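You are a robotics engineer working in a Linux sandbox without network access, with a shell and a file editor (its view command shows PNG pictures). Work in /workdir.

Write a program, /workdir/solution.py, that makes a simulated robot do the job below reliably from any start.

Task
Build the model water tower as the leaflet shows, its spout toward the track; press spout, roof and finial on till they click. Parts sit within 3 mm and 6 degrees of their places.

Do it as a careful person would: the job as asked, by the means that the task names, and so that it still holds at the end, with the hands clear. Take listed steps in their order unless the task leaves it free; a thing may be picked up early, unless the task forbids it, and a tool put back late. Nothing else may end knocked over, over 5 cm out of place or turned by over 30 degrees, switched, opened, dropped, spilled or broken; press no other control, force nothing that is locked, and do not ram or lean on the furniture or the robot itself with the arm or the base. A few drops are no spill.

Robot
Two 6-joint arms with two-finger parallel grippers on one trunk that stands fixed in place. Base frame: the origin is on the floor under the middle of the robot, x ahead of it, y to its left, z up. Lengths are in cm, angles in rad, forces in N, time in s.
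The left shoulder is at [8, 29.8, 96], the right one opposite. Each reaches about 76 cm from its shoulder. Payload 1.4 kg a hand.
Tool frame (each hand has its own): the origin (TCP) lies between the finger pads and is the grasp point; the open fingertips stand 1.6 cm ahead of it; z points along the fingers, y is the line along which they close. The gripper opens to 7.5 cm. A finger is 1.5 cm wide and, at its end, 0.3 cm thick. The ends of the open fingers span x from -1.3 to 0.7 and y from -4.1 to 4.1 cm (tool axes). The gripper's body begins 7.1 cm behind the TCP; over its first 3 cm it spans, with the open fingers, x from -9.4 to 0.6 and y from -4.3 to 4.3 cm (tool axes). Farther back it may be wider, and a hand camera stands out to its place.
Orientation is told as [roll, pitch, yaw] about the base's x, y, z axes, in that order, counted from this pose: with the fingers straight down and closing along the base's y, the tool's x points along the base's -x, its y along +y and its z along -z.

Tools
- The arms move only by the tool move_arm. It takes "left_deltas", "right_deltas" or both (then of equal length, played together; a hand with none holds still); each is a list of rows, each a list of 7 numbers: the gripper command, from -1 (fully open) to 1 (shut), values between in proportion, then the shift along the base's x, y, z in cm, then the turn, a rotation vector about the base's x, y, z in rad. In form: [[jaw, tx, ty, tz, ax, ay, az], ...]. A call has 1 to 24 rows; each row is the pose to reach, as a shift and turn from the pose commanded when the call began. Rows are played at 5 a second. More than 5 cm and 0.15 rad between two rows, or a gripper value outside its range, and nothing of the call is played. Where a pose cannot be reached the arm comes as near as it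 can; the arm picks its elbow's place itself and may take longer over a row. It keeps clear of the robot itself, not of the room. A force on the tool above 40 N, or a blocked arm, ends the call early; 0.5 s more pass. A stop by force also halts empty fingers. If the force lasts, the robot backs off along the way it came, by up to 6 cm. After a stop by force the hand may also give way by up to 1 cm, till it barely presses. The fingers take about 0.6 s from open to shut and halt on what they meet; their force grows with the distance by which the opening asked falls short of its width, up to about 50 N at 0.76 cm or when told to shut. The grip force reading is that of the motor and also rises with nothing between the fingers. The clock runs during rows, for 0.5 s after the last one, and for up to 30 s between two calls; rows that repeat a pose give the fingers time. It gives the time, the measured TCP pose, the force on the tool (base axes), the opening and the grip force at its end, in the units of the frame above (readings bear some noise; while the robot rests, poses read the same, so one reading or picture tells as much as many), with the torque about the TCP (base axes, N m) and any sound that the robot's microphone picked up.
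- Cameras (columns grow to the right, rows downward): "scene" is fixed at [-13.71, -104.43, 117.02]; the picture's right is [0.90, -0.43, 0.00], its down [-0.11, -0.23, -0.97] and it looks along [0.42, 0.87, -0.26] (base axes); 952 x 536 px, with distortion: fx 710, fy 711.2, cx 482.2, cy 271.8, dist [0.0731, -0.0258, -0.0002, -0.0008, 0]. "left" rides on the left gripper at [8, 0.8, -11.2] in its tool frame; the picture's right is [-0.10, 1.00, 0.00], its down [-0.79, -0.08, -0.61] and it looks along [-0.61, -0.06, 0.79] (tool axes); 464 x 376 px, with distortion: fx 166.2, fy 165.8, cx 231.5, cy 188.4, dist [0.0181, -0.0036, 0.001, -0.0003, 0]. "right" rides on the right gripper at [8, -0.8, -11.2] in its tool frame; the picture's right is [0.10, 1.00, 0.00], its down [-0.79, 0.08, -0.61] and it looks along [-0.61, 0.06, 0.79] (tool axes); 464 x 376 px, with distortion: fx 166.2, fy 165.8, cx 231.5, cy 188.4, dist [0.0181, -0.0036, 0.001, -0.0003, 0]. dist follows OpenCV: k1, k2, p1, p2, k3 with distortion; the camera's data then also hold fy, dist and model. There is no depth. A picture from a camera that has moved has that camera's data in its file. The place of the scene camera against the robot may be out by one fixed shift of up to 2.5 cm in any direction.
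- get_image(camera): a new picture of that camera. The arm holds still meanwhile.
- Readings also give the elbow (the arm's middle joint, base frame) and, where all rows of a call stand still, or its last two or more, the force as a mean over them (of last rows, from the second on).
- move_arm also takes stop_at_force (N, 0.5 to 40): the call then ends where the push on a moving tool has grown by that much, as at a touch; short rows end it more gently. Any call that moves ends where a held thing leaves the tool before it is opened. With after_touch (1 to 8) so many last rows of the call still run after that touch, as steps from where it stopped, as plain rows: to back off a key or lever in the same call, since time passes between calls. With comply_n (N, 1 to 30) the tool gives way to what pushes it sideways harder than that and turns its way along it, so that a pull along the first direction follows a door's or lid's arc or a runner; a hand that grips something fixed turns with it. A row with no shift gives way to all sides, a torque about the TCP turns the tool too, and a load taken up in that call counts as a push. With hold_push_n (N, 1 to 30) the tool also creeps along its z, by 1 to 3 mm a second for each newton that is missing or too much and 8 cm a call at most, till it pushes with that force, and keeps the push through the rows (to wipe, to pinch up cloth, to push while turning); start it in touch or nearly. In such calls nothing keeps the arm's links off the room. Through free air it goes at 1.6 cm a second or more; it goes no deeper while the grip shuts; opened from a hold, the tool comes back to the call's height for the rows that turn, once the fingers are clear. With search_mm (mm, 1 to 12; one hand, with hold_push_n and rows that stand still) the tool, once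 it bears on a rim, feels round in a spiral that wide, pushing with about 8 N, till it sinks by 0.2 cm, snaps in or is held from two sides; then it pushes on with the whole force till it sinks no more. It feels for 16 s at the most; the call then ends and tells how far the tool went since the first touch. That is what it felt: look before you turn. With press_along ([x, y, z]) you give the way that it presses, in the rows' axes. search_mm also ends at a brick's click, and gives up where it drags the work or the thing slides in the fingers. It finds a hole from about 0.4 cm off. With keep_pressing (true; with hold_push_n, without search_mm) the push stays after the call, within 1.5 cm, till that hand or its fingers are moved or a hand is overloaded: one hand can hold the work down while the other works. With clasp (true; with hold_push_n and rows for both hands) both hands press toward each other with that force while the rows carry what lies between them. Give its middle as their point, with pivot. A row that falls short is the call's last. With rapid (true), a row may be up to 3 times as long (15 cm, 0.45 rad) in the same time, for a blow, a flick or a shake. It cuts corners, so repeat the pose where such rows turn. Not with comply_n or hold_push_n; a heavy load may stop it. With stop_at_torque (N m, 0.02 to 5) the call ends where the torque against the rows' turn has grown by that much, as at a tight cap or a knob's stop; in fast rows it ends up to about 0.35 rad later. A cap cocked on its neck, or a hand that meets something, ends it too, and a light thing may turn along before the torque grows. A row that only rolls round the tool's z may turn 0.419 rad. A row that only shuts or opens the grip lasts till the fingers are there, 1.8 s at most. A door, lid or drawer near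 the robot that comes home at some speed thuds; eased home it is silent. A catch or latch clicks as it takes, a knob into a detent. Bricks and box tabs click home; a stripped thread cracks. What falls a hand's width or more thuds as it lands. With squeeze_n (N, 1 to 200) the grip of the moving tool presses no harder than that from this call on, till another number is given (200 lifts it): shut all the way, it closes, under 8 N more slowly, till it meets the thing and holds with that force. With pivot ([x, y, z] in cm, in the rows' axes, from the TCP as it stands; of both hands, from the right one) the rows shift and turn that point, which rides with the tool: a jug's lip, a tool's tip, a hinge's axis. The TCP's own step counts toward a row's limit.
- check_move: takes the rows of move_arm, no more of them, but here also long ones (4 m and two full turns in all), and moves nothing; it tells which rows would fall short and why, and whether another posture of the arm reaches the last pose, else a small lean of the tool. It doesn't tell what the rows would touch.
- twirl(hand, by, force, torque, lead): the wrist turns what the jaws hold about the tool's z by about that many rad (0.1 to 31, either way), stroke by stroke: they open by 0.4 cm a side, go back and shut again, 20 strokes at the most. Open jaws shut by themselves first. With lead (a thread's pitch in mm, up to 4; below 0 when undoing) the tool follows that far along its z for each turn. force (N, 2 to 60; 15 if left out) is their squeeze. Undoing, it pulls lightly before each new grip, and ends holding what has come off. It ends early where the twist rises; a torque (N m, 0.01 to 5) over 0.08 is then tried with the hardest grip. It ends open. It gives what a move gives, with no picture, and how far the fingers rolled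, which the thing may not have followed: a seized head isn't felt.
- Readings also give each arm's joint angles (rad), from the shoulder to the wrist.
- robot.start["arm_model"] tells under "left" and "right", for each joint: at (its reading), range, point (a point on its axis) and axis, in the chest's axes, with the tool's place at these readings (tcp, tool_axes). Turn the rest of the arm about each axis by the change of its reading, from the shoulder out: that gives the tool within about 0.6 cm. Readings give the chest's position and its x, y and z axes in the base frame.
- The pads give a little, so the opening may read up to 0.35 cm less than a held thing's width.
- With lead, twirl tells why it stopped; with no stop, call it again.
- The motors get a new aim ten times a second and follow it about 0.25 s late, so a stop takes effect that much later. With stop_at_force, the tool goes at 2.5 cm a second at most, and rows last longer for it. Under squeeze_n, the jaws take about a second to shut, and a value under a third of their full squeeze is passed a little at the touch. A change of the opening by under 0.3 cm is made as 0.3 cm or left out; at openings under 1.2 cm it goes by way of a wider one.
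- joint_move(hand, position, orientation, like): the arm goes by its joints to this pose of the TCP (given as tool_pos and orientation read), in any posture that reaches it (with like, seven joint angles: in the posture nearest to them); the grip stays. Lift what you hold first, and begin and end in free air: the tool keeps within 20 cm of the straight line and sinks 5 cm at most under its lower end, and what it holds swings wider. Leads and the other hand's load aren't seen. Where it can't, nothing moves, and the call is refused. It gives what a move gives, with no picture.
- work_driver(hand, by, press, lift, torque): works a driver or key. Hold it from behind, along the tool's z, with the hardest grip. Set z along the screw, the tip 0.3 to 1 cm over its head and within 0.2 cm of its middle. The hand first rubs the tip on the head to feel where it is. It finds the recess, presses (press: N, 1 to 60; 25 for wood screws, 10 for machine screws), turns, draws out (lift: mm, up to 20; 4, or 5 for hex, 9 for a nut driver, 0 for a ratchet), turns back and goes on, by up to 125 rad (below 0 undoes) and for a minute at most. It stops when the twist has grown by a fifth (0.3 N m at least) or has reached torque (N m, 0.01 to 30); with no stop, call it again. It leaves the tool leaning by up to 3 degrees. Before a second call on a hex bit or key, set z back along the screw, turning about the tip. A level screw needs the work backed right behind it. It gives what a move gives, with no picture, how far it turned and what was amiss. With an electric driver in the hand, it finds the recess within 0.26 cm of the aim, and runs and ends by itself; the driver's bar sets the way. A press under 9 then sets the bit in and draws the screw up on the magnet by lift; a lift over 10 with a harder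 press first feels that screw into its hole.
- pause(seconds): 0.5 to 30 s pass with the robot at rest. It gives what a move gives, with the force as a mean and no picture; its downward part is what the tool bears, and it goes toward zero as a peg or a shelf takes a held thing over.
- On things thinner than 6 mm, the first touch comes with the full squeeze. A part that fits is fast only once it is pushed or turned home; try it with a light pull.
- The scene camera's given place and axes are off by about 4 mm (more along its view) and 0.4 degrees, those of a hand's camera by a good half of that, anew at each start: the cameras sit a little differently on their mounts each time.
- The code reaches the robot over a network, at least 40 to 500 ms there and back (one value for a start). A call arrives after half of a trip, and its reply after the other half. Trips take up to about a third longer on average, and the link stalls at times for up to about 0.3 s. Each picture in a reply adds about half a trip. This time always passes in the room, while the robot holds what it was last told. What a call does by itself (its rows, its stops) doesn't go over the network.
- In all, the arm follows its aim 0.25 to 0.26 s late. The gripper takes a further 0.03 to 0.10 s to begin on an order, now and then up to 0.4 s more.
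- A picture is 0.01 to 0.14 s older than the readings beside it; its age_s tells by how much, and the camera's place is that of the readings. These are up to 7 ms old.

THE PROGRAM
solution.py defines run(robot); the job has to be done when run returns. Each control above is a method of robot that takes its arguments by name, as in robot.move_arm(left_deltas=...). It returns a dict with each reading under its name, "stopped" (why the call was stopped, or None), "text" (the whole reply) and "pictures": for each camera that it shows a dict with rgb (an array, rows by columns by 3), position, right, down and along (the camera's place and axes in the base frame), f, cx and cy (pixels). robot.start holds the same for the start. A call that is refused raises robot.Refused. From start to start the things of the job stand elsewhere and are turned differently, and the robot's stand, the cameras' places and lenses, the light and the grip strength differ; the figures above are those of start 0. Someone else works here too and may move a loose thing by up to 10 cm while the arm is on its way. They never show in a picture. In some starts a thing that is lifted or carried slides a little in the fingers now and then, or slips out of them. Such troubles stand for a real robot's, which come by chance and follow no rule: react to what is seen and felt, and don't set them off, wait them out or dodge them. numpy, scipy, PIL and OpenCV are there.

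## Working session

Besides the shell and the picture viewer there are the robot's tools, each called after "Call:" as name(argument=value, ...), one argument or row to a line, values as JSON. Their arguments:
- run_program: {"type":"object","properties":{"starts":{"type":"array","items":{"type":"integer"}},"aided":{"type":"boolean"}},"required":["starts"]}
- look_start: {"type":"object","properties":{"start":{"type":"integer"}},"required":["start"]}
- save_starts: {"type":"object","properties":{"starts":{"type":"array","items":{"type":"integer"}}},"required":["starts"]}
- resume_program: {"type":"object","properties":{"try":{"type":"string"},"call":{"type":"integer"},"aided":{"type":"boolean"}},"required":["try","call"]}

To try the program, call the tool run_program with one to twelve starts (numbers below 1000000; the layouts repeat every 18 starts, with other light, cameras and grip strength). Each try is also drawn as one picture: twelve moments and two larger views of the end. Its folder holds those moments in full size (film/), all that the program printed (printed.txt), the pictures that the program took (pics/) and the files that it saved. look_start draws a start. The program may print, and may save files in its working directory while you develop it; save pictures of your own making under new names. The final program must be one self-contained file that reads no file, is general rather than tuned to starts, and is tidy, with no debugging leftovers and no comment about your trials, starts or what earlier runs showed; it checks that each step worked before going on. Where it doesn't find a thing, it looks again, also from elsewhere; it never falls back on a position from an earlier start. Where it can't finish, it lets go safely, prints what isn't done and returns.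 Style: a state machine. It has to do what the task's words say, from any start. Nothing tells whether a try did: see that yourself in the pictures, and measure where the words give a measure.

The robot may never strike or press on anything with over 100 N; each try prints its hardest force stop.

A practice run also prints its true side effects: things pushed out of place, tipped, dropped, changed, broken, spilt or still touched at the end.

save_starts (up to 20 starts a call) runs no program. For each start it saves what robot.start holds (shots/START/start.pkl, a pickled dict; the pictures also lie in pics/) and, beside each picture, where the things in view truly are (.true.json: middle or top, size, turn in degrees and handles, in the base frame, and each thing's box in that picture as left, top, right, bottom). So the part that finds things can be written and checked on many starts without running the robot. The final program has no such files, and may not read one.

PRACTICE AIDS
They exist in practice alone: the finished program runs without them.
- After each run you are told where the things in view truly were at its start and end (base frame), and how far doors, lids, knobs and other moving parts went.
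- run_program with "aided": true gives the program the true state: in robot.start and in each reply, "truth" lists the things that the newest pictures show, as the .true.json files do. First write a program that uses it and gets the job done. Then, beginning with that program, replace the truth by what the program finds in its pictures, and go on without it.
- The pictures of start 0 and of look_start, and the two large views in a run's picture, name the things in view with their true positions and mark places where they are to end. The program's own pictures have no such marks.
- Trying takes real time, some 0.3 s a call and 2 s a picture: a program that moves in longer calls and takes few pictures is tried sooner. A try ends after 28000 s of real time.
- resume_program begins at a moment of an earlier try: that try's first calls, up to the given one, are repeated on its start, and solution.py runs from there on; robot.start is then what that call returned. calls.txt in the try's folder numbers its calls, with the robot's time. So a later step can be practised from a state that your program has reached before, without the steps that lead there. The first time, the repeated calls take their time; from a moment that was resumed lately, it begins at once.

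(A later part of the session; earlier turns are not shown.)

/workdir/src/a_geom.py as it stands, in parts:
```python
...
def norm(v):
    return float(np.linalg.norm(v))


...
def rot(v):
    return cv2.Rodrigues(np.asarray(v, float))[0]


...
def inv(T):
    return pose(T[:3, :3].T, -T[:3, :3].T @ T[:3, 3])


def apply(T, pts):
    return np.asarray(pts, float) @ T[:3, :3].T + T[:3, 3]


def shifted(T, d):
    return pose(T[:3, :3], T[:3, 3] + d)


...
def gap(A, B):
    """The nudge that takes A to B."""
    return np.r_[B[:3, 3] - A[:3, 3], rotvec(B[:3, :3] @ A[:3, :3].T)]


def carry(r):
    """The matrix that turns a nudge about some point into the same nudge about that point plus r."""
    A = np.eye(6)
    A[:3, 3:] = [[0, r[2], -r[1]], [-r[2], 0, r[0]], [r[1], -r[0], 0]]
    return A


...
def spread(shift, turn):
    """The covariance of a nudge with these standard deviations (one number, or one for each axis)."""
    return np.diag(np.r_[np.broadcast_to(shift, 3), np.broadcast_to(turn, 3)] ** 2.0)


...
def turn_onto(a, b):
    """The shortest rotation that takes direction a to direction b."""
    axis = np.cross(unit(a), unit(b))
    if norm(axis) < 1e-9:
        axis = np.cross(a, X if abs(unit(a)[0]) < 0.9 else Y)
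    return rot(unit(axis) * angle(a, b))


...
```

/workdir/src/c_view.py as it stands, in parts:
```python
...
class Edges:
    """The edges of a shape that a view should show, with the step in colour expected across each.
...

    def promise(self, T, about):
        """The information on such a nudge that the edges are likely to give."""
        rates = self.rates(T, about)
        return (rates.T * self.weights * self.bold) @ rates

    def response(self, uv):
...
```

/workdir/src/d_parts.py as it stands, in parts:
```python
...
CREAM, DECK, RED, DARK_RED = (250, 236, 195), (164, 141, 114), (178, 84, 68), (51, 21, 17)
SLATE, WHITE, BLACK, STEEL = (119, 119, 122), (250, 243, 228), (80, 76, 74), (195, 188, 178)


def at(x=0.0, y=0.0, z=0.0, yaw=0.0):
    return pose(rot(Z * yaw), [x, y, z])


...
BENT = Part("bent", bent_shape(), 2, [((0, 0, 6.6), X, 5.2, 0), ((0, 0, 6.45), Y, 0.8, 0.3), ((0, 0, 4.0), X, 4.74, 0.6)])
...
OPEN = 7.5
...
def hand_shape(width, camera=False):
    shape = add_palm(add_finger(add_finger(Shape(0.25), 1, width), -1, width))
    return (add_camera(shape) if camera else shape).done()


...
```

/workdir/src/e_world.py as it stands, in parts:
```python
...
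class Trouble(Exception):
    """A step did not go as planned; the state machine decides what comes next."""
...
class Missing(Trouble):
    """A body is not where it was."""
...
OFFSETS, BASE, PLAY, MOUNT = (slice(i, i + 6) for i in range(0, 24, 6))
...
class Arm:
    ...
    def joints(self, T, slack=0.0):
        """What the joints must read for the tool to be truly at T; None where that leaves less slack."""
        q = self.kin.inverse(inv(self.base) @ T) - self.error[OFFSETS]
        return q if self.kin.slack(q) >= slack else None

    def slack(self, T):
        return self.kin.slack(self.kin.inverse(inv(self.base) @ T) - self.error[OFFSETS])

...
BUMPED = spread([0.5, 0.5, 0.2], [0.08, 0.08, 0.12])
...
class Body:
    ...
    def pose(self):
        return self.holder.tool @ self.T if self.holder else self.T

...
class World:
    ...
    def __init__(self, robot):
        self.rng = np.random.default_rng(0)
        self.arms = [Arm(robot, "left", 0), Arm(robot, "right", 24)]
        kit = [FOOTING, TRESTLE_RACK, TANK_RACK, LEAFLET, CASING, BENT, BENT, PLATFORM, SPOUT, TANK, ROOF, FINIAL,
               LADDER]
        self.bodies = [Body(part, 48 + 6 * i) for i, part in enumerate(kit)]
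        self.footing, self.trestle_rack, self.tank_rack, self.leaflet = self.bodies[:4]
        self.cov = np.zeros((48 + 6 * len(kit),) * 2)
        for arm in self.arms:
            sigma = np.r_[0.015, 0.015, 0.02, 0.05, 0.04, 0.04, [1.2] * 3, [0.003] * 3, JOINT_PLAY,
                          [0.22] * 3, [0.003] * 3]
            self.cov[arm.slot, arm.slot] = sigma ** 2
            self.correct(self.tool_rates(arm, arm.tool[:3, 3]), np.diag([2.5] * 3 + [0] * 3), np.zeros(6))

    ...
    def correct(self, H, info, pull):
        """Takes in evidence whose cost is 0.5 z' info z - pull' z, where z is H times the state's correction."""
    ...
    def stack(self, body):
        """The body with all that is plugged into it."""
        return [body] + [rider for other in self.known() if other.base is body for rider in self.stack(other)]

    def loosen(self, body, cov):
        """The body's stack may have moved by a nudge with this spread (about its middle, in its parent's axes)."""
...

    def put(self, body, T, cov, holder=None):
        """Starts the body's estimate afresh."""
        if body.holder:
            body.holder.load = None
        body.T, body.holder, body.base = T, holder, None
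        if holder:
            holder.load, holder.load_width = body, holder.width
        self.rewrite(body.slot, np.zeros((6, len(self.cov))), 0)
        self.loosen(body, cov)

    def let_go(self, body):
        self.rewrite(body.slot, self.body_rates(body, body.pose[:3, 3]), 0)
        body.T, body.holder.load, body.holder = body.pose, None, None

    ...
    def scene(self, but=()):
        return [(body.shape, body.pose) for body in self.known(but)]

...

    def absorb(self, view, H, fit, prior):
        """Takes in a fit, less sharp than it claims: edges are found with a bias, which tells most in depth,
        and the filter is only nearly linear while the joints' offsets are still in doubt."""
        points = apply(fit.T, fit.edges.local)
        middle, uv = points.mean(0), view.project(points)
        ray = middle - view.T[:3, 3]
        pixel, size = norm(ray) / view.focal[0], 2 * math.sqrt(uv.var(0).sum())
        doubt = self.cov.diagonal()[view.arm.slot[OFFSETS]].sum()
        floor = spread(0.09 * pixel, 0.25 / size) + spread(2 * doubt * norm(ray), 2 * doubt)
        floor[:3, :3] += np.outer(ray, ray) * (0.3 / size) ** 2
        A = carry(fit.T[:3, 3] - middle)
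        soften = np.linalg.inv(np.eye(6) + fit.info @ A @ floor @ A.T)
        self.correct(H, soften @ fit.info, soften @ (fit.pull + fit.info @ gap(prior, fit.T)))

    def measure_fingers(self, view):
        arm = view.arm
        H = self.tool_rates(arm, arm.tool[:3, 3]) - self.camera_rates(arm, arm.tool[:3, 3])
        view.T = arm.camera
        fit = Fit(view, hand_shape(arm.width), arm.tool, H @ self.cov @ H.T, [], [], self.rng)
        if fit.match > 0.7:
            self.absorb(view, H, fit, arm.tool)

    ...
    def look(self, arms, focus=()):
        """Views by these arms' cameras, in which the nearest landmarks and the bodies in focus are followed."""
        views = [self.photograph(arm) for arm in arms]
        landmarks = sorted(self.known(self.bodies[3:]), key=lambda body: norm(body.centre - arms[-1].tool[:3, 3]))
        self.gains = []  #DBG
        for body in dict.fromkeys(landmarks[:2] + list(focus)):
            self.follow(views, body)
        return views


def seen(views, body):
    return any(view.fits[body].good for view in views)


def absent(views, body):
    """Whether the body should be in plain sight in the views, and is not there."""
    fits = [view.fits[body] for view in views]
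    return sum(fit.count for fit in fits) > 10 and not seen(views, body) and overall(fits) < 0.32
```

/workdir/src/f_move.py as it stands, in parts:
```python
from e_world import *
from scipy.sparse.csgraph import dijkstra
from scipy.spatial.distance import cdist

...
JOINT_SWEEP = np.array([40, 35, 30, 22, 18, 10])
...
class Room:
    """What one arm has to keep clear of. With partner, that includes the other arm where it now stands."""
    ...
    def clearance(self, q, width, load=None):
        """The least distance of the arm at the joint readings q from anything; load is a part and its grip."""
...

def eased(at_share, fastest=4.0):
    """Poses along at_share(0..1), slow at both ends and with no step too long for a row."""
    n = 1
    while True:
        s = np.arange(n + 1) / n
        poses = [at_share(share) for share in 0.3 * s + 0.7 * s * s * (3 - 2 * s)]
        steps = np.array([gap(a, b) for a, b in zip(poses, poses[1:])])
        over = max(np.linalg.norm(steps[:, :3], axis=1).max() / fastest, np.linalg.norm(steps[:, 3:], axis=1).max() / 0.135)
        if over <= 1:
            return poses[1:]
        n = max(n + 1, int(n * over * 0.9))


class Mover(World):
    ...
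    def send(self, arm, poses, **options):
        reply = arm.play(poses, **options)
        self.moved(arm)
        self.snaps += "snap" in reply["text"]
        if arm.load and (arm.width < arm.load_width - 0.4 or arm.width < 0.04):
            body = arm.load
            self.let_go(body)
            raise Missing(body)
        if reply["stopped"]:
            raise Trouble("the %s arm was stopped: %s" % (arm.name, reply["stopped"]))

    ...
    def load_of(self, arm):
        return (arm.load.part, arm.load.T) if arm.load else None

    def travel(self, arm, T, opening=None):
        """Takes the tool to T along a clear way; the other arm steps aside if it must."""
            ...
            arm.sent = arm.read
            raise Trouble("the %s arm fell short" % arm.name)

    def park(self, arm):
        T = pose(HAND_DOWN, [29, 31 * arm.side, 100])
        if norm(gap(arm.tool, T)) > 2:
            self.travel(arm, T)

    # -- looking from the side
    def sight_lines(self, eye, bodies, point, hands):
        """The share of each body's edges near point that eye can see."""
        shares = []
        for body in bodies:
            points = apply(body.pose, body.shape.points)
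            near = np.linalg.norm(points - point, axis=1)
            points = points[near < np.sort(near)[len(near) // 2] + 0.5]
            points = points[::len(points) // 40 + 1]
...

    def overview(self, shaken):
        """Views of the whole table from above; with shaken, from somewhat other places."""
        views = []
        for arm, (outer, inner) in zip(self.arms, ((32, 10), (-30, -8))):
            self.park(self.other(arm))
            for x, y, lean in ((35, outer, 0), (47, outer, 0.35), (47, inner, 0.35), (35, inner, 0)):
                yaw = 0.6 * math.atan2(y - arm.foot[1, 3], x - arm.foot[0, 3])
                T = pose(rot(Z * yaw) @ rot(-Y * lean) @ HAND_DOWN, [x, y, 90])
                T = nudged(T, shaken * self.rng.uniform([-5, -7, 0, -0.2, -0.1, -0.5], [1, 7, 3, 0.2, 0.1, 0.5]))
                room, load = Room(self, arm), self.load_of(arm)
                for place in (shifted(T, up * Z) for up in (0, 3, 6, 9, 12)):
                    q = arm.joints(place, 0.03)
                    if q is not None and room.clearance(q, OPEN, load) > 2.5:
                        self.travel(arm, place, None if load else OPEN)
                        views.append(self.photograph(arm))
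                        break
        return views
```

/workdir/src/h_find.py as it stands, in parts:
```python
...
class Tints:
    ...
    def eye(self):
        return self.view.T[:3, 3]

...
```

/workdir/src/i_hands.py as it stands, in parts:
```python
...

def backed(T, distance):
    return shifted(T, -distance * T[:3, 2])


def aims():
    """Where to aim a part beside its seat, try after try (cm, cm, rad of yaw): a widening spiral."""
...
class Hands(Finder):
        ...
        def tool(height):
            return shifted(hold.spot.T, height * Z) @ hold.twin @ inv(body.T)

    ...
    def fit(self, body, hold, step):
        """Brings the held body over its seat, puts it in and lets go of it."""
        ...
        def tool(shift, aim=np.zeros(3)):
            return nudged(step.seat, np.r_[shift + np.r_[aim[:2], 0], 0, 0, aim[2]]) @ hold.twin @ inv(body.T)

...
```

View /workdir/start0/pics/000_scene.png

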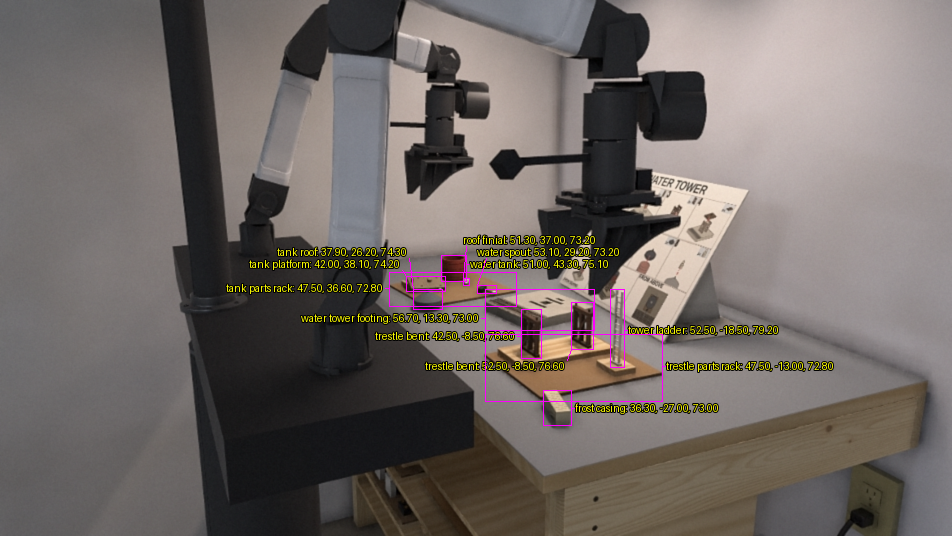

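```bash
cd /workdir; ls runs | tail -20; ls tmp | head -60; ls runs/020_start13; tail -150 runs/020_start13/log.txt | cut -c1-200
```

```text
017_start5
017_start6
017_start7
017_start8
018_start10
018_start11
018_start12
018_start13
018_start14
018_start15
018_start16
018_start17
018_start9
019_start0
019_start2
020_start0
020_start13
020_start2
020_start7
021_start13
a.txt
b.txt
found0.pkl
found1.pkl
found10.pkl
found11.pkl
found12.pkl
found13.pkl
found14.pkl
found15.pkl
found16.pkl
found17.pkl
found2.pkl
found3.pkl
found4.pkl
found5.pkl
found6.pkl
found7.pkl
found8.pkl
found9.pkl
ref0.pkl
ref1.pkl
ref10.pkl
ref11.pkl
ref12.pkl
ref13.pkl
ref14.pkl
ref15.pkl
ref16.pkl
ref17.pkl
ref2.pkl
ref3.pkl
ref4.pkl
ref5.pkl
ref6.pkl
ref7.pkl
ref8.pkl
ref9.pkl
calls.txt
ck0000.pkl
ck0020.pkl
ck0038.pkl
ck0049.pkl
ck0066.pkl
ck0103.pkl
ck0105.pkl
ck0111.pkl
ck0122.pkl
ck0147.pkl
ck0149.pkl
ck0155.pkl
ck0168.pkl
ck0191.pkl
ck0193.pkl
ck0199.pkl
ck0209.pkl
ck0230.pkl
ck0232.pkl
ck0238.pkl
ck0240.pkl
ck0258.pkl
ck0263.pkl
ck0277.pkl
ck0289.pkl
ck0296.pkl
ck0310.pkl
ck0346.pkl
ck0348.pkl
ck0372.pkl
ck0374.pkl
ck0396.pkl
ck0398.pkl
ck0419.pkl
ck0421.pkl
ck0428.pkl
ck0439.pkl
ck0460.pkl
ck0462.pkl
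ck0468.pkl
ck0483.pkl
ck0519.pkl
ck0521.pkl
ck0527.pkl
ck0539.pkl
ck0574.pkl
ck0576.pkl
ck0585.pkl
ck0602.pkl
ck0623.pkl
ck0625.pkl
film
film.png
log.txt
o
pics
printed.txt
solution.py
      truth [40.9  6.9 83.5] (171.0, 0) est [41.407  6.913 83.564] -65 0
== 462 INSPECT roof  cpu 189
   #465 look l tan[0.86/29] foo[0.79/73]
   #468 look l tan[0.80/69] foo[0.69/103]
      believed 68 roof [54.814 25.648 74.258] [0.039 0.042 0.998] 0.29/87! 0.38/96!
      found 182 roof [55.511 25.716 74.12 ] [0.211 0.021 0.977] 0.63/83 0.65/91
      found 124 roof [55.254 25.823 72.851] [-0.226  0.037 -0.974] 0.42/103 0.36/95!
      rest roof [ 0.006  0.001  0.237  0.021 -0.213  0.   ] 188.96127065520514
== 468 PLAN roof  cpu 191
      truth [55.1 25.7 74.2] (-166.0, 12) est [55.511 25.716 74.12 ] 2 12
   plan [('left', array([55.3, 25.6, 74.7]), array([ 0.09,  0.07, -0.99]), np.float64(5.9), 7.5), ('left', array([41.5,  7.3, 87.6]), array([-0.1 , -0.29, -0.95]), np.float64(5.9), 7.5)] 0.66645644045
== 468 TAKE roof  cpu 192
   #471 look l tan[0.85/57] foo[0.91/22] roof[0.58/85]
   #473 look l tan[0.89/52] foo[0.90/16] roof[0.61/95]
   #475 look l tan[0.86/48] foo[0.91/9] roof[0.60/101]
  grasp error [-0.165  0.049 -0.115 -0.     0.001 -0.001]
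   #477 look l tan[0.85/46] foo[0.86/9] roof[0.57/103]
  grasp error [ 0.124  0.018  0.267  0.    -0.005 -0.001]
   #479 look l tan[0.88/46] foo[0.90/9] roof[0.61/101]
  grasp error [-0.118  0.037 -0.068  0.001  0.005 -0.001]
  shut 5.72 5.9 [-0.8 -0.2 -1. ]
   #483 look l tan[0.86/58] foo[0.92/16] roof[0.59/92]
== 483 PLAN roof  cpu 192
   plan [('left', array([55.3, 25.6, 77. ]), array([ 0.09,  0.07, -0.99]), np.float64(5.72), None), ('left', array([41.5,  7.2, 87.7]), array([-0.11, -0.29, -0.95]), np.float64(5.72), np.float64(7.42)
== 483 FIT roof  cpu 192
   #489 look r tre[0.51/73] foo[0.74/262] tank[0.62/121] roof[0.62/65]
   #490 look l foo[0.69/231] tank[0.72/96] roof[0.57/92]
   #492 look r tre[0.53/72] foo[0.74/262] tank[0.67/88] roof[0.57/66]
   #493 look l foo[0.67/235] tank[0.69/93] roof[0.60/92]
   #495 look r tre[0.54/72] foo[0.74/261] tank[0.68/83] roof[0.56/67]
   #496 look l foo[0.67/231] tank[0.72/98] roof[0.60/92]
   #498 look r tre[0.54/73] foo[0.74/261] tank[0.68/82] roof[0.54/66]
   #499 look l foo[0.64/241] tank[0.63/83] roof[0.58/92]
  hover [0. 0. 0.] [-0.086  0.203  0.965  0.002  0.    -0.   ]
   #501 look r tre[0.55/73] foo[0.74/261] tank[0.66/83] roof[0.58/67]
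   #502 look l foo[0.63/238] tank[0.65/88] roof[0.60/92]
  hover [0. 0. 0.] [-0.084  0.007  0.9    0.001  0.001 -0.   ]
   #504 look r tre[0.54/74] foo[0.74/261] tank[0.67/85] roof[0.55/65]
   #505 look l foo[0.65/234] tank[0.67/90] roof[0.62/92]
  hover [0. 0. 0.] [ 0.138 -0.024  1.1   -0.001  0.001 -0.   ]
   #507 look r tre[0.51/73] foo[0.74/261] tank[0.64/83] roof[0.56/66]
   #508 look l foo[0.67/238] tank[0.65/87] roof[0.61/92]
  hover [0. 0. 0.] [ 0.039  0.022  0.971  0.001 -0.001 -0.   ]
     over 0.15 sunk 0.11 [-0.5 -0.7  1.2]
     over 0.4 sunk 0.41 [-1.8  0.2 -0.5]
     home sunk 0.61 [ 1.6 -0.5  9.4]
     push 4.0 [-0.6  0.4  7.6] [ 0.01   0.01   0.03   0.002  0.001 -0.001]
     push 8.0 [ 1.3 -1.  11.4] [-0.01  -0.02  -0.02   0.003  0.005 -0.001]
     push 12.0 [-0.8  0.8 11.7] [ 0.04   0.08  -0.09   0.004  0.006  0.002]
   #515 TEXT heard: snap
     push 16.0 [-1.5  0.9 16.8] [-0.06   0.05  -0.24   0.005  0.006 -0.   ]
== 519 CHECK roof  cpu 194
   #520 look r tre[0.55/74] foo[0.77/261] tank[0.73/64] roof[0.64/73]
   #521 look l foo[0.71/236] tank[0.67/62 s11] roof[0.67/83]
  check [ 0.003 -0.027  0.066 -0.002  0.    -0.   ]
== 521 CHOOSE roof  cpu 195
      truth [41.   6.9 87.2] (66.0, 0) est [41.398  6.811 87.106] -125 0
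== 521 INSPECT finial  cpu 195
   #524 look l tan[0.69/80]
   #527 look l tan[0.72/181] foo[0.62/96]
      believed -3 finial [33.737 40.125 73.555] [-0.221 -0.555  0.802] 0.22/36! 0.23/30!
      found 31 finial [33.848 40.523 73.255] [ 0.013 -0.022  1.   ] 0.60/32 0.59/30
      found 14 finial [34.223 40.057 72.743] [ 0.604 -0.771  0.202] 0.47/32 0.35/27!
      rest finial [ 0.    -0.    -0.075 -0.022 -0.013 -0.   ] 1.872542420115656
== 527 PLAN finial  cpu 196
      truth [33.6 40.5 73.1] (91.0, 0) est [33.871 40.493 73.204] -0 0
   plan [('left', array([33.8, 40.7, 74. ]), array([ 0.05, -0.19, -0.98]), np.float64(1.3), np.float64(3.0)), ('left', array([41.2,  6.6, 90.4]), array([ 0.16,  0.14, -0.98]), np.float64(1.3), np.floa
== 527 TAKE finial  cpu 196
   #531 look l tan[0.84/109] finial[0.69/23]
   #533 look l tan[0.81/111] finial[0.63/25]
   #535 look l tan[0.78/106] finial[0.67/24]
  grasp error [ 0.038  0.002 -0.012  0.001 -0.    -0.004]
  shut 1.2 1.3 [-0.4  0.7  0.4]
   #539 look l tan[0.81/115] finial[0.69/9]
== 539 PLAN finial  cpu 197
   plan [('left', array([33.8, 40.6, 76.3]), array([ 0.05, -0.19, -0.98]), np.float64(1.2), None), ('left', array([41.2,  6.7, 90.4]), array([ 0.15,  0.13, -0.98]), np.float64(1.2), np.float64(2.9))] 
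== 539 FIT finial  cpu 197
   #544 look r tre[0.79/87] foo[0.72/237] roof[0.74/59]
   #545 look l foo[0.77/146] tan[0.75/149] roof[0.60/81] finial[0.69/9]
   #547 look r tre[0.79/88] foo[0.72/237] roof[0.75/59]
   #548 look l foo[0.78/144] tan[0.75/147] roof[0.57/85] finial[0.67/9]
   #550 look r tre[0.79/89] foo[0.72/237] roof[0.77/59] finial[!0.73/4]
   #551 look l foo[0.78/146] tan[0.73/147] roof[0.56/86] finial[0.73/9]
   #553 look r tre[0.79/89] foo[0.71/237] roof[0.77/57] finial[!0.42/4]
   #554 look l foo[0.78/147] tan[0.73/146] roof[0.60/81] finial[0.72/9]
  hover [0. 0. 0.] [-0.019  0.03   0.553 -0.001  0.005 -0.   ]
     over 0.15 sunk 0.02 [0.  0.  0.2]
     over 0.4 sunk 0.22 [-0.5 -0.4  2.2]
     over 0.7 sunk 0.30 [ 1.9 -2.3  4.7]
   #559 look r tre[0.79/89] foo[0.72/237] roof[0.79/59] finial[!0.71/4]
   #560 look l foo[0.78/145] tan[0.74/147] roof[0.57/81] finial[0.72/9]
  hover [0. 0. 0.] [ 0.043  0.071  0.723  0.007 -0.001 -0.   ]
   #562 look r tre[0.78/89] foo[0.72/237] roof[0.78/59] finial[!0.68/3]
   #563 look l foo[0.79/146] tan[0.76/147] roof[0.54/82] finial[0.72/9]
  hover [0. 0. 0.] [ 0.036 -0.041  0.749  0.004 -0.002 -0.   ]
     over 0.15 sunk 0.07 [0.5 0.  1.5]
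     over 0.4 sunk 0.36 [-0.5 -0.6  1.7]
     home sunk 0.73 [ 2.4 -2.6  1.7]
     push 4.0 [ 1.3 -0.4  5.3] [-0.09  -0.13  -0.08   0.003 -0.001 -0.004]
     push 8.0 [ 0.3 -2.1  9.2] [-0.08  -0.07  -0.19   0.003 -0.001 -0.002]
     push 12.0 [-1.2  0.9 12.6] [-0.11  -0.07  -0.31   0.008  0.001 -0.002]
   #570 TEXT heard: snap
     push 16.0 [ 0.1 -1.1 19.7] [-0.09  -0.01  -0.47   0.006 -0.003  0.001]
== 574 CHECK finial  cpu 199
   #575 look r tre[0.79/89] foo[0.73/237] roof[0.73/49] finial[0.52/20]
   #576 look l foo[0.78/148] tan[0.76/155] roof[0.72/79] finial[0.85/23]
  check [ 0.02   0.013 -0.099  0.004  0.009 -0.   ]
== 576 CHOOSE finial  cpu 199
      truth [41.   7.  89.4] (-153.0, 0) est [41.444  6.832 89.456] 115 0
== 576 INSPECT ladder  cpu 199
   #580 look r tre[0.69/145]
   #585 look r tre[0.72/240] foo[0.65/95]
      believed 144 ladder [ 48.127 -23.629  79.225] [ 0.005 -0.     1.   ] 0.44/200 0.73/227
== 585 PLAN ladder  cpu 200
      truth [ 47.5 -23.5  79.2] (-90.0, 0) est [ 48.127 -23.629  79.225] -90 0
   plan [('left', array([ 48.1, -21.9,  82.7]), array([ 0.  , -0.95, -0.31]), np.float64(0.3), np.float64(2.0)), ('left', array([45.2,  8.4, 83.1]), array([-0.08, -0.95, -0.31]), np.float64(0.3), np.f
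== 585 TAKE ladder  cpu 207
   #590 look l tre[0.86/119] ladder[0.46/207]
   #592 look l tre[0.84/111] ladder[0.46/164]
   #594 look l tre[0.82/92] ladder[0.50/210]
  grasp error [ 0.101  0.115 -0.005  0.002 -0.004 -0.006]
   #596 look l tre[0.81/92] ladder[0.50/201]
  grasp error [ 0.111  0.104 -0.014 -0.005 -0.003  0.002]
   #598 look l tre[0.82/103] ladder[0.52/209]
  grasp error [ 0.199 -0.095  0.37  -0.    -0.005  0.001]
  shut 0.33 0.3 [-1.3  2.2 -0.3]
   #602 look l tre[0.92/59] ladder[0.49/156]
== 602 PLAN ladder  cpu 207
   plan [('left', array([ 48. , -21.8,  84.9]), array([ 0.  , -0.95, -0.31]), np.float64(0.33), None), ('left', array([45.2,  8.4, 82.7]), array([-0.07, -0.95, -0.3 ]), np.float64(0.33), np.float64(0.
== 602 FIT ladder  cpu 207
   #607 look r foo[0.65/215] ladder[0.59/75]
   #608 look l foo[0.74/159] ladder[0.49/156]
   #610 look r foo[0.66/218] ladder[0.46/143]
   #611 look l foo[0.67/166] ladder[0.44/154]
   #613 look r foo[0.66/216] ladder[0.48/162]
   #614 look l foo[0.67/165] ladder[0.45/156]
   #616 look r foo[0.66/216] ladder[0.45/145]
   #617 look l foo[0.70/159] ladder[0.46/157]
  hover [0. 0. 0.] [-0.041 -0.013  1.056 -0.003  0.001  0.003]
     over 0.15 sunk 0.15 [-2.6  0.3  2. ]
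     over 0.4 sunk 0.38 [-1.  -0.7  0.9]
     home sunk 0.82 [-4.8 -0.2  4.7]
== 623 CHECK ladder  cpu 209
   #624 look r foo[0.67/215] ladder[0.45/136]
   #625 look l foo[0.72/188] ladder[0.68/196]
  check [ 0.01   0.021  0.063 -0.013 -0.002 -0.041]
== 625 CHOOSE ladder  cpu 209
      truth [44.7  6.7 79.6] (-94.0, 0) est [45.112  6.718 79.643] -97 1
== 625 FINISH ladder  cpu 209
the water tower is built
```

```bash
cd /workdir; grep -h "TRUE MOVE" runs/0*/log.txt | cut -c1-160 | head -30; echo; grep -c . runs/020_start7/printed.txt; cat runs/020_start7/printed.txt | cut -c1-200 | head -30; echo; grep -hE "found|believed" runs/020_start*/log.txt | grep -vE "^ *#" | awk '{print $1,$2,$3,$4}' | sort | awk '{k=$1" "$3; a[k]=a[k]" "$2} END{for(k in a) print k":"a[k]}' | sort | cut -c1-220
```

```text
   #328 TRUE MOVE spout [30.1 -6.8 72.6] [31.6 -0.1 72.6] 106.0 90
   #387 TRUE MOVE spout [52.7 12.6 82.6] [53.2 12.6 82.8] -80.0 0
   #239 TRUE MOVE spout [46.4 39.1 73.2] [44.5 34.1 73.2] -122.0 90
   #346 TRUE MOVE spout [35.3  7.6 82.6] [35.5  7.2 82.7] -89.0 5
   #419 TRUE MOVE platform [39.6  7.1 81.1] [40.2  7.1 81. ] -94.0 0
   #419 TRUE MOVE spout [34.9  7.3 82.6] [35.6  7.3 82.6] -92.0 0
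   #481 TRUE MOVE platform [41.5 -8.4 81. ] [40.7 -8.2 81.1] -103.0 1
   #481 TRUE MOVE spout [36.9 -7.2 82.6] [36.2 -7.1 82.7] -106.0 1
   #483 TRUE MOVE platform [40.7 -8.2 81.1] [41.5 -8.4 81. ] -103.0 0
   #483 TRUE MOVE spout [36.1 -7.1 82.7] [36.9 -7.3 82.6] -106.0 0
   #656 TRUE MOVE platform [41.6 -8.4 81. ] [42.2 -8.6 81.1] -103.0 0
   #656 TRUE MOVE tank [42.4 -8.6 83.5] [43.  -8.7 83.5] -59.0 0
   #656 TRUE MOVE spout [37.1 -7.3 82.6] [37.7 -7.5 82.7] -105.0 0
   #656 TRUE MOVE roof [42.4 -8.6 87.1] [43.  -8.7 87.2] -94.0 0
   #656 TRUE MOVE finial [42.4 -8.5 89.4] [43.  -8.7 89.5] 144.0 3
   #657 TRUE MOVE platform [42.2 -8.6 81.1] [41.7 -8.5 81.1] -103.0 0
   #657 TRUE MOVE tank [43.  -8.7 83.5] [42.5 -8.7 83.5] -59.0 0
   #657 TRUE MOVE spout [37.7 -7.5 82.7] [37.2 -7.4 82.6] -106.0 0
   #657 TRUE MOVE roof [43.  -8.7 87.2] [42.5 -8.7 87.2] -94.0 0
   #657 TRUE MOVE finial [43.  -8.7 89.5] [42.5 -8.7 89.5] 141.0 0
   #733 TRUE MOVE leaflet [71.2 -1.  85.3] [72.2 -1.6 85.3] -91.0 0
   #772 TRUE MOVE spout [30.5 -1.2 82.7] [31.  -1.1 82.8] -67.0 0
   #773 TRUE MOVE platform [35.2  0.8 81. ] [36.   1.1 81.1] -66.0 0
   #773 TRUE MOVE spout [31.  -1.1 82.8] [31.7 -0.8 82.8] -67.0 0

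16
#292 inspect: the platform is not where it was
#377 fit: the plan for the left hand is out of date
#379 fit: the left arm fell short
#420 fit: the plan for the left hand is out of date
#424 set_down: the left arm fell short
#462 fit: the bent is not where it was
#624 take: the spout is not where it was
#654 take: the spout is not where it was
#771 press: the left arm was stopped: stopped in row 3 (left hand): the force on the tool passed its limit at 42 N (the readings are from after the stop); the commanded pose is now the measured one
#776 press: the spout is not where it was
#797 press: the spout is not where it was
#829 take: the spout is not where it was
#849 choose: the spout is not where it was
#867 choose: the spout is not where it was
#890 inspect: the spout is not where it was
#891 not done: spout, tank, roof, finial, ladder

NOT -6: found
NOT -7: found
NOT -93: found
NOT 10: found
NOT 12: found
NOT 135: found
NOT 18: found
NOT 23: found
NOT 26: found
NOT 28: found
NOT 30: found found
NOT 31: found
NOT 34: found
NOT 35: found
NOT 37: found
NOT 38: found
NOT 42: found
NOT 52: found found
NOT 58: found found
NOT 6: found
NOT 7: found
NOT 8: found found
NOT 9: found
believed bent: -50 101 110 125 139 147 156 159 162 180 180 192 196 197 197 209 28 3 32 87 96
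believed finial: -3 31 38
believed frost: 112 175 6 96 99
believed ladder: -17 -5 -59 -69 -8 0 1 102 109 13 137 144 15 2 23 30 34 35 37 4 42 72 72 84
believed platform: -60 -93 156 191 203 222 224 370
believed roof: 144 164 68
believed spout: -16 -45 -53 -8 -9 47 57 59 66 68 69 70 71 74 75 75 76 8 81
believed tank: 370 381 408
found bent: 131 143 182 191 209 210
found finial: 10 11 14 14 15 17 18 19 22 31 31 32 38 38
found frost: 102 111 112 115 116 13 184 186 29 42 69 72 74 76 96 99
found ladder: 23 23 25 26 3 30 34 40 44 46 46 5 53 6 65 72
found platform: 118 125 156 160 181 203 206 219 221 222 222 224 370 372 383 389 47 55 93 96 96 98
found roof: 103 124 137 144 164 168 182 50 73 77 90 92 96 98
found spout: 13 15 19 22 30 31 35 39 39 4 44 47 49 51 53 54 57 59 6 6 6 62 65 66 67 68 69 70 70 71 72 74 75 75 75 76 76 76 77 80 81 9
found tank: 123 125 126 148 158 211 221 370 373 381 390 400 408 98
```

```bash
cd /workdir; grep -l "#328 TRUE MOVE spout" runs/0*/log.txt; grep -l "#239 TRUE MOVE spout" runs/0*/log.txt; for k in 328 239; do f=$(grep -l "#$k TRUE MOVE spout" runs/0*/log.txt | head -1); grep -B9 -A8 "#$k TRUE MOVE spout" $f | cut -c1-230; echo ------; done; grep -B12 -A3 "#733 TRUE" runs/020_start7/log.txt | cut -c1-200
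```

```text
runs/020_start0/log.txt
runs/020_start13/log.txt
== 310 PLAN spout  cpu 137
   plan [('left', array([51.3, 29.6, 76.2]), array([-0.03, -0.01, -1.  ]), np.float64(1.05), None), ('left', array([31.8, -7.6, 74.1]), array([-0.02,  0.03, -1.  ]), np.float64(1.05), np.float64(2.75)), ('right', array([32.1, -7.4
== 310 SET_DOWN spout  cpu 139
   #318 look l tre[0.81/94 s11] spout[0.66/31]
   #320 look l tre[0.79/84] spout[0.58/36]
  lowered [-0.079  0.023  0.848] [-1.7 -1.  15.2] [-0.001  0.055  0.283  0.006 -0.002  0.   ]
== 325 CHOOSE spout  cpu 139
      truth [30.1 -6.8 72.6] (103.0, 90) est [30.364 -6.624 73.064] -107 90
== 325 INSPECT spout  cpu 139
   #328 TRUE MOVE spout [30.1 -6.8 72.6] [31.6 -0.1 72.6] 106.0 90
   #329 look r tre[0.67/81] foo[0.70/162]
   #333 look r tre[0.72/202] foo[0.63/51]
      believed -53 spout [30.383 -6.634 73.066] [0.867 0.499 0.002] 0.05/68! 0.05/66!
      found 72 spout [31.477 -0.132 72.58 ] [ 0.826  0.563 -0.007] 0.70/84 0.66/41
      found 54 spout [31.367 -0.196 72.538] [-0.821 -0.571 -0.002] 0.54/83 0.58/45
      rest spout [-0.     0.    -0.005 -0.011 -0.015  0.   ] 1.072418807286622
== 333 PLAN spout  cpu 142
      truth [31.6 -0.1 72.6] (106.0, 90) est [31.479 -0.131 72.574] -35 90
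------
   #238 look l tan[0.76/57] foo[0.90/14]
      believed 59 spout [46.788 39.01  73.174] [-0.667  0.744 -0.039] 0.64/66 0.58/65
      found 59 spout [46.788 39.01  73.174] [-0.667  0.744 -0.039] 0.64/66 0.58/65
      found 4 spout [46.082 41.441 73.556] [0.041 0.025 0.999] 0.26/54! 0.25/41!
      rest spout [ 0.     0.    -0.018  0.053 -0.001 -0.   ] 8.55193020291752
== 238 PLAN spout  cpu 116
      truth [46.4 39.1 73.2] (162.0, 90) est [46.802 39.028 73.156] 87 91
   plan [('left', array([47.2, 40.9, 74.3]), array([ 0.07, -0.11, -0.99]), np.float64(1.15), np.float64(2.8499999999999996)), ('left', array([29. , -7.3, 73.8]), array([-0.  , -0.1 , -0.99]), np.float64(1.15), np.float64(2.8499999
== 238 TAKE spout  cpu 140
   #239 TRUE MOVE spout [46.4 39.1 73.2] [44.5 34.1 73.2] -122.0 90
   #240 look l tan[0.71/158] foo[0.67/144] spout[!0.02/68]
take: the spout is not where it was
== 240 RECOVER spout  cpu 140
== 240 SURVEY spout  cpu 140
      believed 42 ladder [ 48.061 -23.711  79.181] [ 0.004 -0.     1.   ] 0.46/153 0.39/106! 0.42/35! 0.58/74
      believed -45 spout [46.8   39.033 73.155] [-0.668  0.743 -0.026] 0.14/50! 0.12/30! 0.09/44! 0.12/9!
      found 53 spout [44.988 34.042 73.01 ] [-0.99   0.144  0.006] 0.75/34 0.82/23 0.88/38
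      found 30 spout [44.233 33.59  73.901] [-0.445  0.291 -0.847] 0.54/49 0.52/32 0.56/32
------
```

```bash
cd /workdir; f=$(grep -l "#733 TRUE MOVE leaf" runs/0*/log.txt); echo $f; grep -B12 -A6 "#733 TRUE" $f | cut -c1-260; sed -n 728,736p $(dirname $f)/calls.txt; grep -E "leaflet" $f | head
```

```text
runs/020_start2/log.txt
      truth [ 47.5 -38.5  79.2] (-90.0, 0) est [64.872 19.247 78.001] 121 32
== 723 INSPECT ladder  cpu 186
   #727 look l tan[0.88/48] foo[0.79/110]
   #731 look l tan[0.77/68]
      believed 13 ladder [64.811 19.321 78.016] [0.501 0.004 0.865] 0.51/134 0.27/99!
      found 65 ladder [69.051 20.36  73.089] [ 0.999  0.005 -0.049] 0.67/173 0.12/14!
      found 26 ladder [65.618 19.959 78.28 ] [ 0.399 -0.091  0.912] 0.42/75! 0.43/144
      rest ladder [ 0.004  0.041 -0.176  0.363 -0.032  0.   ] 471.6320849619259
== 731 PLAN ladder  cpu 188
      truth [ 47.5 -38.5  79.2] (-90.0, 0) est [69.051 20.36  73.089] -97 93
   plan [('left', array([66.6, 20.9, 74.7]), array([ 0.71, -0.23, -0.66]), np.float64(0.3), np.float64(1.3)), ('left', array([27.1,  7.2, 74.5]), array([-0.  , -0.73, -0.68]), np.float64(0.3), np.float64(2.0)), ('left', array([27.1,  1.2, 74.9]), array([-0.  ,
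== 731 TAKE ladder  cpu 210
   #733 TRUE MOVE leaflet [71.2 -1.  85.3] [72.2 -1.6 85.3] -91.0 0
   #734 look l tan[0.86/22] ladder[!0.30/57 s14]
   #736 look l tan[0.87/21] ladder[!0.28/46 s22]
take: the ladder is not where it was
== 736 RECOVER ladder  cpu 211
== 738 SURVEY ladder  cpu 211
      believed -8 ladder [69.057 20.359 73.09 ] [ 0.999  0.005 -0.049] 0.30/38! 0.32/38!
728 963.9 s move_arm
729 966.5 s move_arm
730 967.5 s move_arm
731 967.6 s get_image
732 995.6 s move_arm
733 997.3 s move_arm
734 997.4 s get_image
735 998.5 s move_arm
736 998.6 s get_image
   #733 TRUE MOVE leaflet [71.2 -1.  85.3] [72.2 -1.6 85.3] -91.0 0
```

```bash
cd /workdir; python - <<'E'
import re
def sub(f,a,b):
    s=open(f).read(); assert s.count(a)==1,(f,a,s.count(a)); open(f,'w').write(s.replace(a,b))
sub('src/c_view.py','''    def promise(self, T, about):
        """The information on such a nudge that the edges are likely to give."""
        rates = self.rates(T, about)
        return (rates.T * self.weights * self.bold) @ rates
''','''    def bias(self, T, about, warp=0.0):
        """The covariance of such a nudge that remains however many edges are found: they are found with a bias,
        which tells most in depth. warp is an angle by which the view as a whole may be off."""
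        points = apply(T, self.local)
        middle, size = points.mean(0), 2 * math.sqrt(self.uv.var(0).sum()) + 0.1
        ray = middle - self.view.T[:3, 3]
        cov = spread(0.09 * norm(ray) / self.view.focal[0], 0.25 / size) + spread(warp * norm(ray), warp)
        cov[:3, :3] += np.outer(ray, ray) * (0.3 / size) ** 2
        return carry(about - middle) @ cov @ carry(about - middle).T

    def promise(self, T, about):
        """The information on such a nudge that the edges are likely to give."""
        if len(self.uv) < 8:
            return np.zeros((6, 6))
        rates = self.rates(T, about)
        info = (rates.T * self.weights * self.bold) @ rates * 3
        return np.linalg.solve(np.eye(6) + info @ self.bias(T, about), info)
''')
s=open('src/e_world.py').read()
a=s.index('    def absorb('); b=s.index('    def measure_fingers')
s=s[:a]+'''    def absorb(self, view, H, fit, prior):
        """Takes in a fit, less sharp than it claims: beside the edges' bias,
        the filter is only nearly linear while the joints' offsets are still in doubt."""
        doubt = self.cov.diagonal()[view.arm.slot[OFFSETS]].sum()
        soften = np.linalg.inv(np.eye(6) + fit.info @ fit.edges.bias(fit.T, fit.T[:3, 3], 2 * doubt))
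        self.correct(H, soften @ fit.info, soften @ (fit.pull + fit.info @ gap(prior, fit.T)))

'''+s[b:]
open('src/e_world.py','w').write(s)
sub('src/e_world.py','''        return [body] + [rider for other in self.known() if other.base is body for rider in self.stack(other)]
''','''        return [body] + [rider for other in self.known() if other.base is body and not other.holder
                         for rider in self.stack(other)]
''')
sub('src/e_world.py','''    def put(self, body, T, cov, holder=None):''','''    def sway(self, by):
        """The bents may have rocked in their slots, which shifts the platform with all on it by so much."""
        across, along = self.footing.T[:3, :2].T
        G = np.zeros(len(self.cov))
        for bent in self.bents if self.platform.base and not self.platform.holder else []:
            G[bent.slot[3:]] = -across / BENT_HEIGHT
            for rider in self.stack(self.platform):
                G[rider.slot[:3]] = along
        self.cov += by ** 2 * np.outer(G, G)

    @property
    def lean(self):
        """How far the platform has been shifted that way."""
        return apply(inv(self.footing.T), self.platform.pose[:3, 3])[1] if self.platform.base else 0.0

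    def put(self, body, T, cov, holder=None):''')
sub('src/e_world.py','''        self.footing, self.trestle_rack, self.tank_rack, self.leaflet = self.bodies[:4]
''','''        self.footing, self.trestle_rack, self.tank_rack, self.leaflet = self.bodies[:4]
        self.landmarks, self.parts = self.bodies[:3], self.bodies[4:]
        self.bents, self.platform = self.bodies[5:7], self.bodies[7]
''')
sub('src/e_world.py','''        landmarks = sorted(self.known(self.bodies[3:]), key=lambda body: norm(body.centre - arms[-1].tool[:3, 3]))
''','''        landmarks = sorted(self.landmarks, key=lambda body: norm(body.centre - arms[-1].tool[:3, 3]))
''')
sub('src/e_world.py','''def seen(views, body):''','''def seen(views, body):''')
sub('src/d_parts.py','''def at(x=0.0''','''BENT_HEIGHT = 6.93


def at(x=0.0''')
sub('src/d_parts.py','''(195, 188, 178)


BENT''','''(195, 188, 178)
BENT''')

s=open('src/f_move.py').read()
a=s.index('    # -- looking from the side'); b=s.index('    def overview(')
s=s[:a]+'''    def approach(self, arm, T, bodies, opening=None):
        """Travels to T, but halts short of it to see that the bodies have not been moved meanwhile."""
        halt = shifted(backed(T, 5), 3 * Z)
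        q, width = arm.joints(halt, 0.03), max(arm.width, opening or 0)
        far = norm(arm.tool[:3, 3] - T[:3, 3]) > 6
        if far and q is not None and Room(self, arm).clearance(q, width, self.load_of(arm)) > 1.5:
            self.travel(arm, halt, opening)
            self.expect([arm], bodies)

    def expect(self, arms, bodies):
        views = self.look(arms, bodies)
        for body in bodies:
            if absent(views, body):
                raise Trouble("the %s has slid in the fingers" % body.name) if body.holder else Missing(body)
        return views

    # -- where to look from
    def promise(self, arm, camera, body, anchors, point):
        """The information that the arm's camera is likely to give, from the pose camera, on a nudge of the body
        about point: against the anchors, if there are any."""
        view, other = copy.copy(arm.lens), self.other(arm)
        view.T = camera
        hands = [(hand_shape(round(other.width, 1), True), other.tool, 0.3),
                 (hand_shape(round(arm.width, 1) if arm.load else OPEN), camera @ inv(arm.mount), 0.12)]
        infos = [Edges(view, each.shape, each.pose, self.scene([each]), hands).promise(each.pose, point)
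                 + 0.01 * np.eye(6) for each in [body] + anchors]
        return np.linalg.inv(np.linalg.inv(infos[0]) + np.linalg.inv(sum(infos[1:]))) if anchors else infos[0]

    def viewpoint(self, room, body, anchors, point, cameras, rises):
        """A tool pose, clear in the room, whose view from one of these rises above the level best adds to
        what the cameras (pairs of arm and pose) tell of the body near point."""
        arm, options, axis = room.arm, [], body.pose[:3, 2]
        known = np.linalg.inv(spread(0.3, 0.1)) + sum(self.promise(*each, body, anchors, point) for each in cameras)
        known[3:, 3:] += 1e4 * body.part.round * np.outer(axis, axis)
        weights = np.array([1, 1, 0.5, 2, 2, 2])
        for azimuth, rise in itertools.product(np.arange(16) * np.pi / 8, rises):
            ray, info = rot(Z * azimuth) @ rot(Y * rise) @ X, None
            turns = [rot(ray * roll) @ turn_onto([0, -0.42, 1], ray) for roll in np.arange(8) * np.pi / 4]
            for reach in (16, 20, 25, 32):
                tools = np.array([pose(R, point - ray * reach) for R in turns]) @ inv(arm.mount)
                tools = tools[arm.slack(tools) > 0.06]
                if len(tools) and info is None:
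                    info = self.promise(arm, pose(turns[0], point - ray * 20), body, anchors, point)
                for T in tools:
                    doubt = weights @ np.linalg.inv(known + info * (20 / reach) ** 3).diagonal()
                    options.append((math.log(doubt) + 0.003 * norm((arm.joints(T) - arm.q) * JOINT_SWEEP), T))
        options.sort(key=lambda option: option[0])
        return next((T for _, T in options if room.clearance(arm.joints(T), OPEN) > 2.0), None)

    def step_closer(self, body, views, rises, anchors=()):
        """Brings the nearest free hand to where its camera adds most to the views of the body; gives that arm."""
        cameras = [(view.arm, view.T) for view in views]
        for arm in sorted(self.arms, key=lambda arm: norm(body.centre - arm.foot[:3, 3])):
            room = Room(self, arm, partner=bool(self.other(arm).load))
            T = None if arm.load else self.viewpoint(room, body, list(anchors), body.centre, cameras, rises)
            if T is not None:
                self.travel(arm, T, OPEN)
                return arm
        raise Trouble("no hand can get a close look at the %s" % body.name)

'''+s[b:]
s=s.replace('from scipy.sparse.csgraph import dijkstra\n','import copy\nimport itertools\nfrom scipy.sparse.csgraph import dijkstra\n')
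s=s.replace('''def eased(at_share''','''def backed(T, distance):
    return shifted(T, -distance * T[:3, 2])


def eased(at_share''')
s=s.replace('''            self.let_go(body)
            raise Missing(body)''','''            self.let_go(body)
            self.loosen(body, BUMPED)
            raise Missing(body)''')
s=s.replace('''    def approach(self, arm, T, bodies, opening=None):
        """Travels to T, but halts short of it to see that the bodies have not been moved meanwhile."""''','''    def approach(self, arm, T, bodies, opening=None):
        """On a long way to T, halts short of it to see that the bodies have not been moved meanwhile."""''')
open('src/f_move.py','w').write(s)
E
grep -n "bodies\[" src/*.py
```

```text
src/e_world.py:143:        self.footing, self.trestle_rack, self.tank_rack, self.leaflet = self.bodies[:4]
src/e_world.py:144:        self.landmarks, self.parts = self.bodies[:3], self.bodies[4:]
src/e_world.py:145:        self.bents, self.platform = self.bodies[5:7], self.bodies[7]
src/g_grasp.py:152:        racks = [body.centre[1] for body in self.world.bodies[1:3]]
src/h_find.py:211:        ground = Ground([(each.shape, each.T) for each in self.bodies[:3] if part.pinches and each.T is not None], *area)
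src/h_find.py:251:        levels = Ground([(each.shape, each.T) for each in self.bodies[:3] if each.T is not None],
src/k_job.py:41:        for body in self.bodies[:4]:
src/k_job.py:45:                for body in self.known(self.bodies[3:]):
src/k_job.py:47:        if self.lost & set(self.bodies[:3]):
src/k_job.py:51:        for body in sorted(self.bodies[4:], key=lambda body: -body.shape.radius * (body.part is not CASING or 0.7)):
src/k_job.py:116:        for other in self.known([body] + self.bodies[:4]):
```

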